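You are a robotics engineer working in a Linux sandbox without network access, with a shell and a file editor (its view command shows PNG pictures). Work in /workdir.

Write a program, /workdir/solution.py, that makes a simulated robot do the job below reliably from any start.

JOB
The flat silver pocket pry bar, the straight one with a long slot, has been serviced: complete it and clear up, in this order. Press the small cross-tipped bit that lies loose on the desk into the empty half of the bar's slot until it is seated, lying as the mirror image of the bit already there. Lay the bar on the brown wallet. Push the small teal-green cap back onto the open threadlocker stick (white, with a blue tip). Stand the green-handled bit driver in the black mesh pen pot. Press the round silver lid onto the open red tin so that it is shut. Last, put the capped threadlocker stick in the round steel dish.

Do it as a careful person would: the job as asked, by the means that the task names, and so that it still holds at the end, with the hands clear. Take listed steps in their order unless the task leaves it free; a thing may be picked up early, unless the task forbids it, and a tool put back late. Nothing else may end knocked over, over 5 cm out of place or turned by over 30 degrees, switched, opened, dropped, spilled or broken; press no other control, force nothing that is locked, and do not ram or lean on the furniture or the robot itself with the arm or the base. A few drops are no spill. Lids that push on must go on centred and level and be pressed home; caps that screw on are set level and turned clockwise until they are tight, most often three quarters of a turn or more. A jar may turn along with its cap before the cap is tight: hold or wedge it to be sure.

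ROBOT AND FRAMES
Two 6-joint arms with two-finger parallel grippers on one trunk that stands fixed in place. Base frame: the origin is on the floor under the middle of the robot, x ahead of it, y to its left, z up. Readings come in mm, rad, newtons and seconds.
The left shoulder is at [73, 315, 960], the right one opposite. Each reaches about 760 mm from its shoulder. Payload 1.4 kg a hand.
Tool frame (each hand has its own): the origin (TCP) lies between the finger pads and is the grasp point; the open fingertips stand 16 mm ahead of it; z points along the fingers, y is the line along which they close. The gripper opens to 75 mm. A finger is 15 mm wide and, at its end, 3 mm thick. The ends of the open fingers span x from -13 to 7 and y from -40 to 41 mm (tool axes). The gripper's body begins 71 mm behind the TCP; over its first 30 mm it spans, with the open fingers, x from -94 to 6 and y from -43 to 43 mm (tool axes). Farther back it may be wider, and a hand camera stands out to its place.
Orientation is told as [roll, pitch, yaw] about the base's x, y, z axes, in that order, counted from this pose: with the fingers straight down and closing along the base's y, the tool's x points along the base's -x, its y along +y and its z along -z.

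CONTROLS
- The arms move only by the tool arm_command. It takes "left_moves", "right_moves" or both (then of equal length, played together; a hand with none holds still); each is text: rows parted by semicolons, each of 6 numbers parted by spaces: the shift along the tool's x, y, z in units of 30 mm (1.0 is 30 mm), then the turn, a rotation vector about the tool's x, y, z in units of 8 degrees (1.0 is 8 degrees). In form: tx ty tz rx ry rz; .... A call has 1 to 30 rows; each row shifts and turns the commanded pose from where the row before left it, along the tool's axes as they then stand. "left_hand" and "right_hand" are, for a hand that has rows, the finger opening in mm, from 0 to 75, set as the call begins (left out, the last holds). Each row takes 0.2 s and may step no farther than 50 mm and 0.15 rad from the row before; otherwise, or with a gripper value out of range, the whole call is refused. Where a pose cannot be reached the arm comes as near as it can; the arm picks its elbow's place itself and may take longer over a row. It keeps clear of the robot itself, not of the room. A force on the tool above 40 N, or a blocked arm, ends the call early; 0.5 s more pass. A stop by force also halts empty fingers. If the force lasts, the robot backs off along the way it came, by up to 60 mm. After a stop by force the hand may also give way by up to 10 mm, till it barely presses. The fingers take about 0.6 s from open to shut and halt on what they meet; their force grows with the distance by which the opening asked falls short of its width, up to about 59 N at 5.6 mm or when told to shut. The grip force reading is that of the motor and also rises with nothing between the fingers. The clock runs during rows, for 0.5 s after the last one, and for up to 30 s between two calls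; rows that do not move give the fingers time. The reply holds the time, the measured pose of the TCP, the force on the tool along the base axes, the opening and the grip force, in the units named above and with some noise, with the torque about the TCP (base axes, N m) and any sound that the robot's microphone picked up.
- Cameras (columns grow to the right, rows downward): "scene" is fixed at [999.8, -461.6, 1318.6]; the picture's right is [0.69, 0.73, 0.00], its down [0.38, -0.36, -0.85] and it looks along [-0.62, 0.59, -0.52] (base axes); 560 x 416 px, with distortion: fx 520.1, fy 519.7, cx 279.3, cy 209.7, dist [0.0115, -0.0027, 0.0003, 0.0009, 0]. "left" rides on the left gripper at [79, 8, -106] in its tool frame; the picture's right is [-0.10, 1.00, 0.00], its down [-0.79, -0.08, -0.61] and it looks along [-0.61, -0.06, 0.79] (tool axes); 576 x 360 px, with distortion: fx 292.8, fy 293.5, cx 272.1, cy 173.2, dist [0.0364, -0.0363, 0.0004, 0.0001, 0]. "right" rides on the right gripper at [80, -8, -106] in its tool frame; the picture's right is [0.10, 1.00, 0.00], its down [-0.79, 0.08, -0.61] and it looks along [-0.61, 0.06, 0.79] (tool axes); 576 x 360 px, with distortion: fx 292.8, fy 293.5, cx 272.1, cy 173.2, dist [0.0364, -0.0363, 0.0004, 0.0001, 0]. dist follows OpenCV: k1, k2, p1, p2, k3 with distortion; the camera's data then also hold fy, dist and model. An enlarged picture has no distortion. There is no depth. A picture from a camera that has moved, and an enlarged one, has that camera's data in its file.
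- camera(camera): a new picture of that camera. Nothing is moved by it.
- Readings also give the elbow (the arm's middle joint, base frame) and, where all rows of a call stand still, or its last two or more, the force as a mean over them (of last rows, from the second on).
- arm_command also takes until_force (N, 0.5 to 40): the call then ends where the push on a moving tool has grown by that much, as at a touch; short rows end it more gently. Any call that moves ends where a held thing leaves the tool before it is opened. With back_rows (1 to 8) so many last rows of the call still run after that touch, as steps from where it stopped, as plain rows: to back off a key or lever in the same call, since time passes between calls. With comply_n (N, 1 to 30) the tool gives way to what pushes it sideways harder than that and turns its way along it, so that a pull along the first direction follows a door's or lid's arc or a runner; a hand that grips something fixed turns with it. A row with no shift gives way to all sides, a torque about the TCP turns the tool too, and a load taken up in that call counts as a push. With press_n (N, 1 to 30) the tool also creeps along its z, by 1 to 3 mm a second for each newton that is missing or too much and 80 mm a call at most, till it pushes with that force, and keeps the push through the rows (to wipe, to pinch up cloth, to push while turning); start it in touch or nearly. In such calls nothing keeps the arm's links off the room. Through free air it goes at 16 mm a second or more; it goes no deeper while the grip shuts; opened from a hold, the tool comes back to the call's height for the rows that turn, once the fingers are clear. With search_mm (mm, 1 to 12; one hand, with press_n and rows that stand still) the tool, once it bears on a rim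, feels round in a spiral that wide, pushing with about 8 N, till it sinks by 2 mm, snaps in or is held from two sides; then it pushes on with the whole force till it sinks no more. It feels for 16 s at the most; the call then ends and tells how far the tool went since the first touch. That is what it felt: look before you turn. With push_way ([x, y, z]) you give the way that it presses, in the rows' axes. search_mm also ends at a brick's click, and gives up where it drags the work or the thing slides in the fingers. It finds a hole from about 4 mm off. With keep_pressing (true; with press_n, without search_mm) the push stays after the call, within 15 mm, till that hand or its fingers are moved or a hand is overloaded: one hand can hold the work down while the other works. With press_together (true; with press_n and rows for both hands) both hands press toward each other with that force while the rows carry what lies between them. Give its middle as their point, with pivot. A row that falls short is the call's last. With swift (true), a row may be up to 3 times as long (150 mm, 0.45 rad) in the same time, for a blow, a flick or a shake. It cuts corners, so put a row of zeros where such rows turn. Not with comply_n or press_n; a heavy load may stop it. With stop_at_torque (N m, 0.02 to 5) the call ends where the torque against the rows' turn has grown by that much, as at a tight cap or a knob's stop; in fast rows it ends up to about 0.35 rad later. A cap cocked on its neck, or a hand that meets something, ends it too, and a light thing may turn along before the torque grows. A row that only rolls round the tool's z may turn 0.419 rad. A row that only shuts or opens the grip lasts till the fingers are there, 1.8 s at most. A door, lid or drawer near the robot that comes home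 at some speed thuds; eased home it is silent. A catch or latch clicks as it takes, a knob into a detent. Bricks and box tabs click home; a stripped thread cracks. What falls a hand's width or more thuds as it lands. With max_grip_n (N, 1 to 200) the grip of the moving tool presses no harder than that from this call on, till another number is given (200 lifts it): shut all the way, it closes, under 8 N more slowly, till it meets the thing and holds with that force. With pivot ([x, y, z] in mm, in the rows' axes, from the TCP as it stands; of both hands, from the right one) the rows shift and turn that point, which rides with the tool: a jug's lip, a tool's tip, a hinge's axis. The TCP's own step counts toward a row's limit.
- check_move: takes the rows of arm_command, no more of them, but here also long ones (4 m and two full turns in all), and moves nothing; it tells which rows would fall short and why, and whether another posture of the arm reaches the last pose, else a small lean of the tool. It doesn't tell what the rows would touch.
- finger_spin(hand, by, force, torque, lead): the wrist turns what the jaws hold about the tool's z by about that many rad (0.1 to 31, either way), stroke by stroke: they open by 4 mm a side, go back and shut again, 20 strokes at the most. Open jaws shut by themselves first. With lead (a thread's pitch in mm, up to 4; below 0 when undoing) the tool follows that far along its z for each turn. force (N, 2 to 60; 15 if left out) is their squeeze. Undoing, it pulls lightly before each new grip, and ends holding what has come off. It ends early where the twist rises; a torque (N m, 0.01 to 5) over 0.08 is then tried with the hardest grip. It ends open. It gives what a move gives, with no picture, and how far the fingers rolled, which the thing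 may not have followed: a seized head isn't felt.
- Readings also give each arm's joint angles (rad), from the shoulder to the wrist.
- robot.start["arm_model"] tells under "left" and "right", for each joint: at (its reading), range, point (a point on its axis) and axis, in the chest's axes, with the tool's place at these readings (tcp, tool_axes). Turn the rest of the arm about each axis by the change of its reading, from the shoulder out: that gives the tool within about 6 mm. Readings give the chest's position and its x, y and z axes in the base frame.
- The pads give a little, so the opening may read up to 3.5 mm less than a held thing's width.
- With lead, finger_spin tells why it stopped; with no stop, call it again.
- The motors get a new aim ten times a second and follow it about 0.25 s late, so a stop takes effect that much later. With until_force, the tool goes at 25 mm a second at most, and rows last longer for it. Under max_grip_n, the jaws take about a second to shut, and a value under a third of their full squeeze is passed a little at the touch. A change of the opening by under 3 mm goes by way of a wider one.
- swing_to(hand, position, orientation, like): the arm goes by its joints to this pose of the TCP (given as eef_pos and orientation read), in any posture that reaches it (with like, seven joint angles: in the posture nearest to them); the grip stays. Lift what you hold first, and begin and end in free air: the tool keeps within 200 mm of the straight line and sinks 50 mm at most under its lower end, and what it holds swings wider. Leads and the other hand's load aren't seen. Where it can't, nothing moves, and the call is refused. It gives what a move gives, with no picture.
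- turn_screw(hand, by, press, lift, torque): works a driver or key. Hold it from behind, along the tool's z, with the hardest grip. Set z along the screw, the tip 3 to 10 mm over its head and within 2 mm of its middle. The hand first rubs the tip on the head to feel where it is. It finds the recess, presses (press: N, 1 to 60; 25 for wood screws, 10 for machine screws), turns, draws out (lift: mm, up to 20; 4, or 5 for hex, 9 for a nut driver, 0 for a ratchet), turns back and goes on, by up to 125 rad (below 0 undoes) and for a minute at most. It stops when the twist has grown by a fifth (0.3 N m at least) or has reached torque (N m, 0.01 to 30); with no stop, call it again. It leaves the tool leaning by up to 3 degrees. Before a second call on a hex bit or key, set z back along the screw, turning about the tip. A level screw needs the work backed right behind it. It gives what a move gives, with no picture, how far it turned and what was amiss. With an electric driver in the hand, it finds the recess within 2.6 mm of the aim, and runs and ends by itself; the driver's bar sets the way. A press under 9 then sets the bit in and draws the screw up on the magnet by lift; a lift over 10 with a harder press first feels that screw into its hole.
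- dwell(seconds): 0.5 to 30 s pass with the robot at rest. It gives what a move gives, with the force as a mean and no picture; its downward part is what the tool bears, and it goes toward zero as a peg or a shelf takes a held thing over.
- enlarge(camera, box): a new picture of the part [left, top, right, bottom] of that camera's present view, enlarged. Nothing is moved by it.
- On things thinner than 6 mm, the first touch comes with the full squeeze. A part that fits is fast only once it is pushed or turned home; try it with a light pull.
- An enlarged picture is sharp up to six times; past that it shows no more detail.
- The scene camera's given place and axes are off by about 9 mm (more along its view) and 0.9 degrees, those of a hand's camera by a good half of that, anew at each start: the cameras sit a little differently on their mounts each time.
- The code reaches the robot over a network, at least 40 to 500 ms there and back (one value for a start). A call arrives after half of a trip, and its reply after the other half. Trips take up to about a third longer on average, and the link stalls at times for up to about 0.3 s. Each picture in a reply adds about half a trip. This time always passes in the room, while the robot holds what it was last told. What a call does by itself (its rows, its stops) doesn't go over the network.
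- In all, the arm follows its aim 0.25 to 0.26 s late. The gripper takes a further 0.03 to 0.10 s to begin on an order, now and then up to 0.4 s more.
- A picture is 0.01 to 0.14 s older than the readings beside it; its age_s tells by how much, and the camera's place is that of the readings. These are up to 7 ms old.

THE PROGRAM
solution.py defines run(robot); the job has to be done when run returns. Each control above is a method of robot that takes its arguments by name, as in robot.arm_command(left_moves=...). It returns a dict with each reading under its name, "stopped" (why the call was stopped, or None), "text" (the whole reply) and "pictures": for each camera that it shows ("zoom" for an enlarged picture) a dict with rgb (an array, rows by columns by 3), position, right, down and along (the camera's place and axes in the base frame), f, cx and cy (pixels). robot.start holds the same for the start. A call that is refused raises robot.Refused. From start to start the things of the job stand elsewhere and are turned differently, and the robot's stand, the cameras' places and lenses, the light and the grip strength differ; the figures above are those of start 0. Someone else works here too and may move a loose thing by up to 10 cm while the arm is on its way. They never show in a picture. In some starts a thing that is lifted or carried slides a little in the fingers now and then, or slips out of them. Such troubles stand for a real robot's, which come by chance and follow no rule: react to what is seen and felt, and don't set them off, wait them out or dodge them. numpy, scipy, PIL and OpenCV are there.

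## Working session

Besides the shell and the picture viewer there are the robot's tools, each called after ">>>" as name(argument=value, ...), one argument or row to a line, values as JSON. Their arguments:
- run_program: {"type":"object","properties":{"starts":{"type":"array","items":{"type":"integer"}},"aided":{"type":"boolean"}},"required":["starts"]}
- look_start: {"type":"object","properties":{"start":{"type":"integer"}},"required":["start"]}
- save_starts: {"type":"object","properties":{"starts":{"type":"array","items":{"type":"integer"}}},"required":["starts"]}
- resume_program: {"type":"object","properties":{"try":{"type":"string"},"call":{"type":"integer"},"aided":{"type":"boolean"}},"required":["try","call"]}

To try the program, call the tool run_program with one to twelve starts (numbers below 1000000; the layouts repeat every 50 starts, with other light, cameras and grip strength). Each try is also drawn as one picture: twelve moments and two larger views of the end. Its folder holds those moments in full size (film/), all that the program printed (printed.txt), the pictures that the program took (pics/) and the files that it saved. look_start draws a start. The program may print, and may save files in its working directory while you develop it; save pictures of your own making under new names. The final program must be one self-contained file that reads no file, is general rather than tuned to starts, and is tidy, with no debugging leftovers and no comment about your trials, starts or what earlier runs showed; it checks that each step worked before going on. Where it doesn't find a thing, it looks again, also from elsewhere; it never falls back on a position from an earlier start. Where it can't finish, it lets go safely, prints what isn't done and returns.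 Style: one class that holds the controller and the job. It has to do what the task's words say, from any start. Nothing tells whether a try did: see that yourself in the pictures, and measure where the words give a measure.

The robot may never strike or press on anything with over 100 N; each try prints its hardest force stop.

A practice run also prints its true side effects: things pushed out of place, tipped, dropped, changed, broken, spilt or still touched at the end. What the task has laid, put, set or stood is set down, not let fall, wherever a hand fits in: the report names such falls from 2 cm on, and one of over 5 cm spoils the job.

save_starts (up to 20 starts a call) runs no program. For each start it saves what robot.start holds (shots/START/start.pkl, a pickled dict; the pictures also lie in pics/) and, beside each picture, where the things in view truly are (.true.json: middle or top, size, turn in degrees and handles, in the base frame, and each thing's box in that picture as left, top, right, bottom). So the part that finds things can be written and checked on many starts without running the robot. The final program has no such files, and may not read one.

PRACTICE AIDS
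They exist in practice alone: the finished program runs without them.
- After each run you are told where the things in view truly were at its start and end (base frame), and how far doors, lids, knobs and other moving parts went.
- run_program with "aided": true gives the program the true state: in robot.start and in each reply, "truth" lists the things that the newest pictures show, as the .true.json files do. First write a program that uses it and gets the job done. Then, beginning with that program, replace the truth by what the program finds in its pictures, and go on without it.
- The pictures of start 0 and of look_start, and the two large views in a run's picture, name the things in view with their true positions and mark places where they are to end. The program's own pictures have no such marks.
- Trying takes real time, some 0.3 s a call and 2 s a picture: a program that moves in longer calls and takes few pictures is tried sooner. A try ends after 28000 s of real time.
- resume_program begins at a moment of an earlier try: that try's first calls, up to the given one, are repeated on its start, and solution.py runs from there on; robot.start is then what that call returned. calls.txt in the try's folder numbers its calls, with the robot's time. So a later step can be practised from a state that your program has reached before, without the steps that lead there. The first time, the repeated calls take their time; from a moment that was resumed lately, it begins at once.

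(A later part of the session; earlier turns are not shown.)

View /workdir/view/m.png

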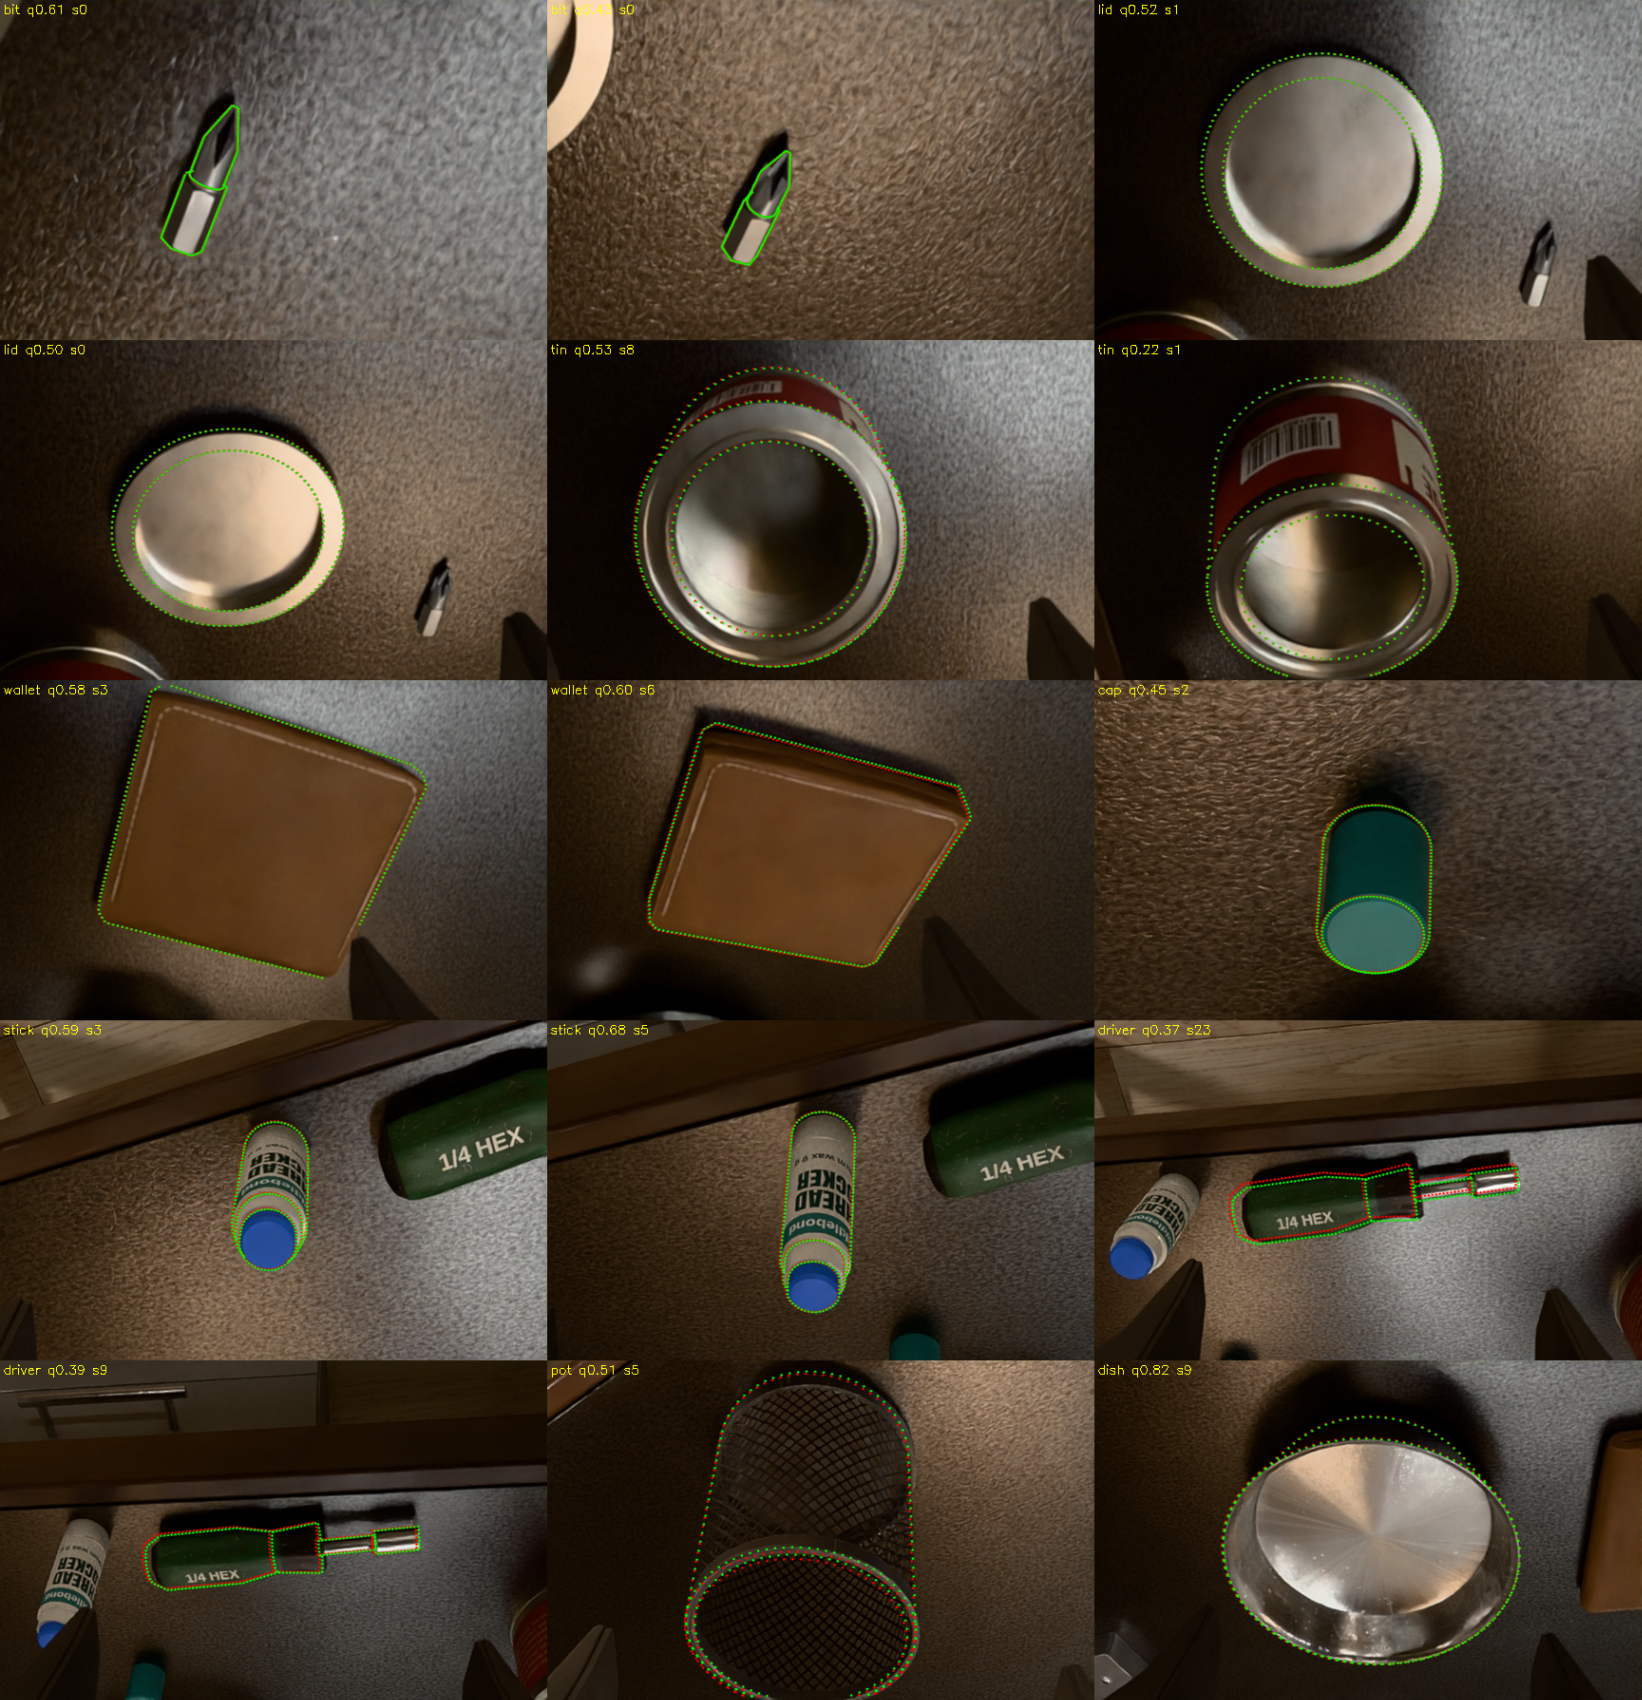

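```bash
cd /workdir; ls dev dev/src runs; cat dev/src/10_head.py
```

```text
dev:
__pycache__
a1.py
a2.py
a3.py
a4.py
a5.py
build.py
e1.py
e2.py
e3.py
e4.py
e5.py
e6.py
job.py
lib.py
mont.py
off.py
src
t1.py
tile.py
truth.py

dev/src:
10_head.py
20_shapes.py
30_model.py
40_see.py

runs:
003_start6
004_start5
005_start5
006_start1
006_start10
006_start2
006_start3
007_start5
008_start5
008_start6
009_start1
009_start7
"""Complete the serviced pry bar and clear the desk.

The arms are soft and their readings are off by some degrees, so the program keeps one
Kalman filter over the error of each arm, the mounts of the hand cameras and the poses of
all things. It is fed by fitting outlines of the things to the hand cameras' pictures.
Units are mm, rad and N; a pose is a 4 x 4 matrix.
"""
from types import SimpleNamespace

import cv2
import numpy as np
from scipy.spatial import ConvexHull
from scipy.spatial.transform import Rotation

DEG = np.pi / 180
DESK = 760.0
HANDS = ("left", "right")
JOINTS = [0, 1, 3, 4, 5, 6]
X, Y, Z = np.eye(3)


# ---------------------------------------------------------------- geometry

def spin(vector):
    """Rotation matrices from rotation vectors."""
    vector = np.asarray(vector, float)
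    return Rotation.from_rotvec(vector.reshape(-1, 3)).as_matrix().reshape(vector.shape + (3,))


def frame(place=(0, 0, 0), axes=np.eye(3)):
    place = np.asarray(place, float)
    pose = np.zeros(np.broadcast_shapes(place.shape[:-1], axes.shape[:-2]) + (4, 4))
    pose[..., :3, :3], pose[..., :3, 3], pose[..., 3, 3] = axes, place, 1
    return pose


def turned(axis, angle, point=(0, 0, 0)):
    """The turn about an axis through a point."""
    axes = spin(np.multiply.outer(angle, axis))
    return frame(point - axes @ np.asarray(point, float), axes)


def inverse(pose):
    return np.linalg.inv(pose)


def carry(pose, points):
    """Points given in a pose's frame, told in the frame of its parent."""
    return points @ np.swapaxes(pose[..., :3, :3], -1, -2) + pose[..., None, :3, 3]


def nudged(pose, change):
    """A pose shifted and turned about its own origin, along its parent's axes."""
    return frame(pose[..., :3, 3] + change[..., :3], spin(change[..., 3:]) @ pose[..., :3, :3])


def change_from(old, new):
    """The inverse of nudged."""
    axes = new[..., :3, :3] @ np.swapaxes(old[..., :3, :3], -1, -2)
    turn = Rotation.from_matrix(axes.reshape(-1, 3, 3)).as_rotvec().reshape(axes.shape[:-1])
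    return np.concatenate([new[..., :3, 3] - old[..., :3, 3], turn], -1)


def raised(pose, height):
    return frame(np.multiply.outer(height, Z)) @ pose


def pointing(yaw, tilt=0.0, lean=0.0):
    """Tool axes: fingers down, tilted about their closing line, leaned across it, yawed."""
    return turned(Z, yaw) @ turned(X, lean) @ turned(-Y, tilt) @ np.diag([-1.0, 1, -1, 1])


def heading(vector):
    return np.arctan2(vector[..., 1], vector[..., 0])


def wrap(angle):
    return (angle + np.pi) % (2 * np.pi) - np.pi


def norm(vector):
    return np.linalg.norm(vector, axis=-1)


def combinations(*ranges):
    return [grid.ravel() for grid in np.meshgrid(*ranges, indexing="ij")]


def ring(radius, z, x=0.0, y=0.0, sides=48):
    angle = np.linspace(0, 2 * np.pi, sides + 1)
    return np.c_[x + radius * np.cos(angle), y + radius * np.sin(angle), np.full(sides + 1, z)]


def lathe(*profile):
    """Rings about z, each given as (radius, z)."""
    return np.vstack([ring(radius, z) for radius, z in profile])


def spindle(*profile, sides=24):
    """Rings about x, each given as (radius, x)."""
    return np.vstack([ring(radius, x, sides=sides)[:, [2, 0, 1]] for radius, x in profile])


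def flat(z, *corners):
    return np.array([(x, y, z) for x, y in corners], float)


def block(xs, ys, zs):
    return np.transpose(combinations(xs, ys, zs)).astype(float)


def solid(points):
    """A convex body: its corners and its faces' planes."""
    planes = np.unique(ConvexHull(points).equations.round(4), axis=0)
    return SimpleNamespace(points=points, planes=planes)


def hidden_by(body, eye, points, margin):
    """Whether the body, grown by the margin, lies between the eye and each point."""
    at_eye = body.planes[:, :3] @ eye + body.planes[:, 3] - margin
    slope = (points - eye) @ body.planes[:, :3].T
    crossing = -at_eye / np.where(slope == 0, 1e-9, slope)
    enters = np.where(slope < 0, crossing, 0).max(1)
    leaves = np.where(slope >= 0, crossing, 1).min(1)
    return np.maximum(enters, 0) < np.minimum(leaves, 1)


def project(view, points):
    """Pixels of points given in the camera's frame."""
    return view.f * points[..., :2] / np.maximum(points[..., 2:], 1.0) + view.centre


def pixel_motion(view, points, origin):
    """How the pixels of points move as their body is nudged about its origin."""
    x, y, z = points.T
    lens = np.zeros((len(points), 2, 3))
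    lens[:, 0, 0] = lens[:, 1, 1] = view.f / z
    lens[:, 0, 2], lens[:, 1, 2] = -view.f * x / z ** 2, -view.f * y / z ** 2
    return np.concatenate([lens, np.cross((points - origin)[:, None], lens)], 2)


def sample(image, pixels):
    pixels = pixels.astype(np.float32)
    return cv2.remap(image, pixels[..., 0], pixels[..., 1], cv2.INTER_LINEAR,
                     borderMode=cv2.BORDER_REPLICATE)


def edge_field(image, blur):
    """Per pixel, the doubled angle of the gradient; strong edges all count alike."""
    smooth = cv2.GaussianBlur(image, (0, 0), blur)
    across, down = cv2.Sobel(smooth, cv2.CV_32F, 1, 0), cv2.Sobel(smooth, cv2.CV_32F, 0, 1)
    xx, xy, yy = (across * across).mean(2), (across * down).mean(2), (down * down).mean(2)
    return np.dstack([xx - yy, 2 * xy]) / (xx + yy + 3 * np.median(xx + yy) + 0.02)[..., None]


def doubled(normals):
    return np.c_[normals[:, 0] ** 2 - normals[:, 1] ** 2, 2 * normals[:, 0] * normals[:, 1]]
```

```bash
cd /workdir; cat dev/src/20_shapes.py dev/src/30_model.py
```

```text
# ---------------------------------------------------------------- the things

def shape(solids, lines=(), **facts):
    """Convex bodies whose silhouettes show, and lines that show on them."""
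    points = np.vstack(solids)
    return SimpleNamespace(solids=[solid(s) for s in solids], lines=list(lines), points=points,
                           top=points[:, 2].max(), middle=(points.min(0) + points.max(0)) / 2,
                           **facts)


def finger(side, width):
    """The end and the root of one finger, in the tool's frame."""
    def section(z, back, thickness):
        return block([back, 7.0], side * (width / 2 + np.array([0, thickness])), [z])
    return [np.vstack([section(16, -6, 1.9), section(-12, -32, 6.2)]),
            np.vstack([section(-12, -32, 6.2), section(-40, -62, 14), section(-71, -94, 26)])]


PALM = block([-94, 8], [-50, 50], [-101, -68])

SHAPES = {
    "bar": shape(
        [np.vstack([block([-78, 66], [-9, 9], [0, 7]), block([78], [-9, 9], [0, 1]),
                    block([-78, 50], [-9, 9], [9.5])])],
        [ring(3.8, 10, 48.8, sides=16), ring(3.8, 10, -36.5, 0.8, sides=16),
         ring(3.8, 10, -61.3, sides=16),
         flat(9.5, (-22, 5.2), (34, 5.2)), flat(9.5, (-22, -5.2), (34, -5.2))]),
    "bit": shape(
        [spindle((3.67, -12.5), (3.67, -0.5), sides=6) + 3.18 * Z,
         spindle((3.0, -0.5), (3.0, 6), (0.6, 12.5)) + 3.18 * Z]),
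    "wallet": shape(
        [np.vstack([block([-55, 55], [-42, 42], [2, 16]), block([-51, 51], [-46, 46], [2, 16]),
                    block([-51, 51], [-42, 42], [0, 18])])]),
    "cap": shape([lathe((10.5, 0), (10.5, 23), (9.5, 24))], [ring(9.5, 24)]),
    "stick": shape([lathe((7.3, 62), (7.3, 67), (6.5, 68)), lathe((8.7, 55), (8.7, 62)),
                    lathe((10, 0), (10, 55))]),
    "driver": shape(
        [spindle((9, -61), (12.3, -55), (12.3, -20), (9, -3)) + 11.5 * Z,
         spindle((9, -3), (11, 17)) + 11.5 * Z, spindle((3.2, 17), (3.2, 42)) + 11.5 * Z,
         spindle((5, 42), (5, 61)) + 11.5 * Z]),
    "pot": shape([lathe((39, 0), (40, 98))], [ring(40, 98), ring(37, 98)]),
    "tin": shape([lathe((37.5, 0), (37.5, 57))], [ring(37.5, 57), ring(27.5, 57)]),
    "lid": shape([lathe((35, 6.2), (35, 7))], [ring(28.8, 7)]),
    "dish": shape([lathe((60, 0), (75, 42))], [ring(75, 42)]),
}

# The state of the filter. For each arm: offsets and gravity flex of the joints, the pose of
# its foot and of its camera, and a small error that belongs to the present posture alone.
OFFSET, FLEX, FOOT, MOUNT, LOCAL = (slice(k, k + 6) for k in range(0, 30, 6))
ARM_SPREAD = np.r_[np.array([0.8, 1.2, 1.5, 3.5, 1.3, 2.2]) * DEG,
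                   np.array([0, 0.05, 0.15, 0.25, 0.3, 0]) * DEG,
                   14, 4, 5, 0.5 * DEG, 0.8 * DEG, 0,
                   5, 5, 5, np.full(3, 0.5 * DEG),
                   np.full(3, 0.6), np.full(3, 0.15 * DEG)]
USUAL_FLEX = np.array([0, 0.06, 0.0, 0.35, 0.75, 0]) * DEG
LYING = np.r_[25, 25, 0.1, 0.2 * DEG, 0.2 * DEG, 0.3]


class Unfinished(Exception):
    """A step that cannot go on as planned."""


class Job:
    def __init__(self, robot):
        self.robot = robot
        self.readings = dict(robot.start)
        self.arm = {hand: self.read_arm(hand) for hand in HANDS}
        self.part = {hand: slice(30 * k, 30 * k + 30) for k, hand in enumerate(HANDS)}
        self.part.update({name: slice(60 + 6 * k, 66 + 6 * k) for k, name in enumerate(SHAPES)})
        self.state = np.zeros(60 + 6 * len(SHAPES))
        self.cover = np.diag(np.r_[ARM_SPREAD, ARM_SPREAD, np.zeros(6 * len(SHAPES))] ** 2)
        self.anchor = {}
        self.holder = {}

    # ------------------------------------------------------------ kinematics

    def read_arm(self, hand):
        """What the start tells of an arm, and what the program has to remember of it."""
        model, chest = self.readings["arm_model"][hand], np.array(self.readings["chest position"])
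        axes = np.array(model["axis"])[JOINTS]
        tool_axes = Rotation.from_matrix(np.transpose(model["tool_axes"])).as_matrix()
        arm = SimpleNamespace(at=np.array(model["at"])[JOINTS], axes=axes / norm(axes)[:, None],
                              limits=np.array(model["range"])[JOINTS],
                              points=np.array(model["point"])[JOINTS] + chest,
                              tool=frame(model["tcp"] + chest, tool_axes))
        arm.mount = inverse(arm.tool) @ self.camera_pose(self.readings["pictures"][hand])
        arm.aim, arm.seen_from, arm.side = arm.tool, arm.at, np.sign(arm.points[0, 1])
        return arm

    @staticmethod
    def camera_pose(picture):
        axes = np.transpose([picture["right"], picture["down"], picture["along"]])
        return frame(picture["position"], Rotation.from_matrix(axes).as_matrix())

    def links(self, hand, joints):
        """How each link has moved since the start, at these joint angles."""
        arm, moved = self.arm[hand], [np.eye(4)]
        for k in range(6):
            moved.append(moved[-1] @ turned(arm.axes[k], joints[..., k] - arm.at[k], arm.points[k]))
        return moved[1:]

    def forward(self, hand, joints):
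        return self.links(hand, joints)[-1] @ self.arm[hand].tool

    def jacobian(self, hand, joints, point):
        """The change of pose, at a point that rides with the tool, per radian of each joint."""
        arm, links = self.arm[hand], np.array(self.links(hand, joints))
        axes = (links[:, :3, :3] @ arm.axes[..., None])[..., 0]
        return np.c_[np.cross(axes, point - carry(links, arm.points[:, None])[:, 0]), axes].T

    def solve(self, hand, poses):
        """Joint angles for tool poses, and the room left to the nearest limit (< 0: none)."""
        arm = self.arm[hand]
        foot, pitch_axis, swing_axis, roll_axis = arm.points[0], *arm.axes[[1, 4, 5]]
        wrist = arm.points[5] + roll_axis * ((arm.points[4] - arm.points[5]) @ roll_axis)
        ahead = np.cross(pitch_axis, Z)
        shoulder, elbow, pitch, end = ((p - foot) @ ahead + 1j * p[2] for p in (*arm.points[1:4], wrist))
        upper, fore, last = elbow - shoulder, pitch - elbow, end - pitch

        moved = poses @ inverse(arm.tool)
        goal = moved[..., :3, :3] @ wrist + moved[..., :3, 3]
        azimuth = heading(goal - foot)
        along = poses[..., :3, 2]
        down = along[..., 0] * np.cos(azimuth) + along[..., 1] * np.sin(azimuth) + 1j * along[..., 2]
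        down = down / np.maximum(abs(down), 1e-9)
        span = norm((goal - foot)[..., :2]) + 1j * goal[..., 2] - abs(last) * down - shoulder
        cosine = (abs(span) ** 2 + abs(upper) ** 2 - abs(fore) ** 2) / (2 * abs(span) * abs(upper))
        new_upper = abs(upper) * np.exp(1j * (np.angle(span) + np.arccos(np.clip(cosine, -1, 1))))
        first, second, third = (np.angle(old / new) for old, new in (
            (upper, new_upper), (fore, span - new_upper), (last, down + 1e-12)))
        swing = azimuth - heading(ahead)
        rest = inverse(turned(Z, swing) @ turned(pitch_axis, third))[..., :3, :3] @ moved[..., :3, :3]
        rolled, swung = rest @ roll_axis, swing_axis @ rest
        joints = arm.at + np.stack([
            swing * arm.axes[0, 2], first, second - first, third - second,
            np.arctan2(np.cross(roll_axis, rolled) @ swing_axis, rolled @ roll_axis),
            np.arctan2(np.cross(swung, swing_axis) @ roll_axis, swung @ swing_axis)], -1)
        middle, half = arm.limits.mean(1), np.diff(arm.limits)[:, 0] / 2
        joints = middle + wrap(joints - middle)
        room = (half - abs(joints - middle) - [0, 0, 0.15, 0, 0.15, 0]).min(-1)
        return joints, np.where(cosine < 1, room, -1.0)

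    def gravity_torques(self, hand, joints):
        """Roughly what each joint bears, in N m."""
        arm, links = self.arm[hand], self.links(hand, joints)
        spots = [(link @ np.r_[point, 1])[..., :3] for link, point in zip(links, arm.points)]
        palm = (links[5] @ arm.tool @ [-44, 0, -90, 1])[..., :3]
        masses = [(1.4, (spots[1] + spots[2]) / 2), (1.0, (spots[2] + spots[3]) / 2),
                  (0.45, spots[4]), (0.4, spots[5]), (0.9, palm)]
        return np.stack([sum(np.cross(spot - spots[k], -0.0098 * kg * Z) for kg, spot in masses[max(k - 1, 0):])
                         [..., None, :] @ (links[k][..., :3, :3] @ arm.axes[k])[..., None]
                         for k in range(6)], -1)[..., 0, 0, :]

    # ------------------------------------------------------------ the filter

    def read_pose(self, hand):
        axes = Rotation.from_euler("xyz", self.readings[hand + "_orientation"]).as_matrix()
        return frame(self.readings[hand + "_eef_pos"], axes) @ pointing(0.0)

    def joints(self, hand):
        return self.solve(hand, self.read_pose(hand))[0]

    def width(self, hand):
        return self.readings[hand + "_width"]

    def tool(self, hand, joints=None, state=None):
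        """Where the tool truly is when the joints read so."""
        joints = self.joints(hand) if joints is None else joints
        error = (self.state if state is None else state)[..., self.part[hand]]
        flex = (USUAL_FLEX + error[..., FLEX]) * self.gravity_torques(hand, joints)
        foot = frame(self.arm[hand].points[0])
        pose = self.forward(hand, joints + error[..., OFFSET] + flex)
        return nudged(nudged(foot, error[..., FOOT]) @ inverse(foot) @ pose, error[..., LOCAL])

    def joints_for(self, hand, poses, rounds=3):
        """The readings at which the tool truly has these poses, and the room left."""
        wanted = poses @ inverse(self.tool(hand)) @ self.read_pose(hand)
        for _ in range(rounds):
            joints = self.solve(hand, wanted)[0]
            wanted = nudged(poses, change_from(self.tool(hand, joints), self.forward(hand, joints)))
        return self.solve(hand, wanted)

    def eye(self, view, state=None):
        state = self.state if state is None else state
        mount = nudged(self.arm[view.hand].mount, state[..., self.part[view.hand]][..., MOUNT])
        return self.tool(view.hand, view.joints, state) @ mount

    def in_parent(self, name, state=None):
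        """A thing's pose in the base frame or, while it is held, in the tool's frame."""
        return nudged(self.anchor[name], (self.state if state is None else state)[..., self.part[name]])

    def pose(self, name, state=None, view=None):
        if name == "fingers":
            return self.tool(view.hand, view.joints, state)
        hand = self.holder.get(name)
        if hand is None:
            return self.in_parent(name, state)
        joints = view.joints if view and view.hand == hand else None
        return self.tool(hand, joints, state) @ self.in_parent(name, state)

    def linearise(self, pose_of, state):
        """A pose that depends on the state, and how it changes with it."""
        step = 1e-5
        poses = pose_of(state + step * np.eye(len(state) + 1, len(state), -1))
        return poses[0], change_from(poses[0], poses[1:]).T / step

    def believe(self, name, pose, spread=LYING):
        """Start afresh with a thing at this pose in its parent's frame."""
        part = self.part[name]
        self.anchor[name], self.state[part] = pose, 0
        self.cover[part], self.cover[:, part] = 0, 0
        self.doubt(name, spread)

    def doubt(self, name, spread):
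        self.cover[self.part[name], self.part[name]] += np.diag(np.square(spread))

    def forget(self, name):
        self.anchor.pop(name, None)
        self.holder.pop(name, None)

    def visit(self, hand, joints):
        """The error of the last posture fades with the way that the joints have gone."""
        way = norm(joints - self.arm[hand].seen_from)
        keep = np.exp(-way / 0.5) * (1.0 if way < 0.001 else 0.97)
        local = np.arange(len(self.state))[self.part[hand]][LOCAL]
        self.state[local] *= keep
        self.cover[local] *= keep
        self.cover[:, local] *= keep
        self.cover[local, local] += (1 - keep ** 2) * ARM_SPREAD[LOCAL] ** 2
        self.arm[hand].seen_from = joints
```

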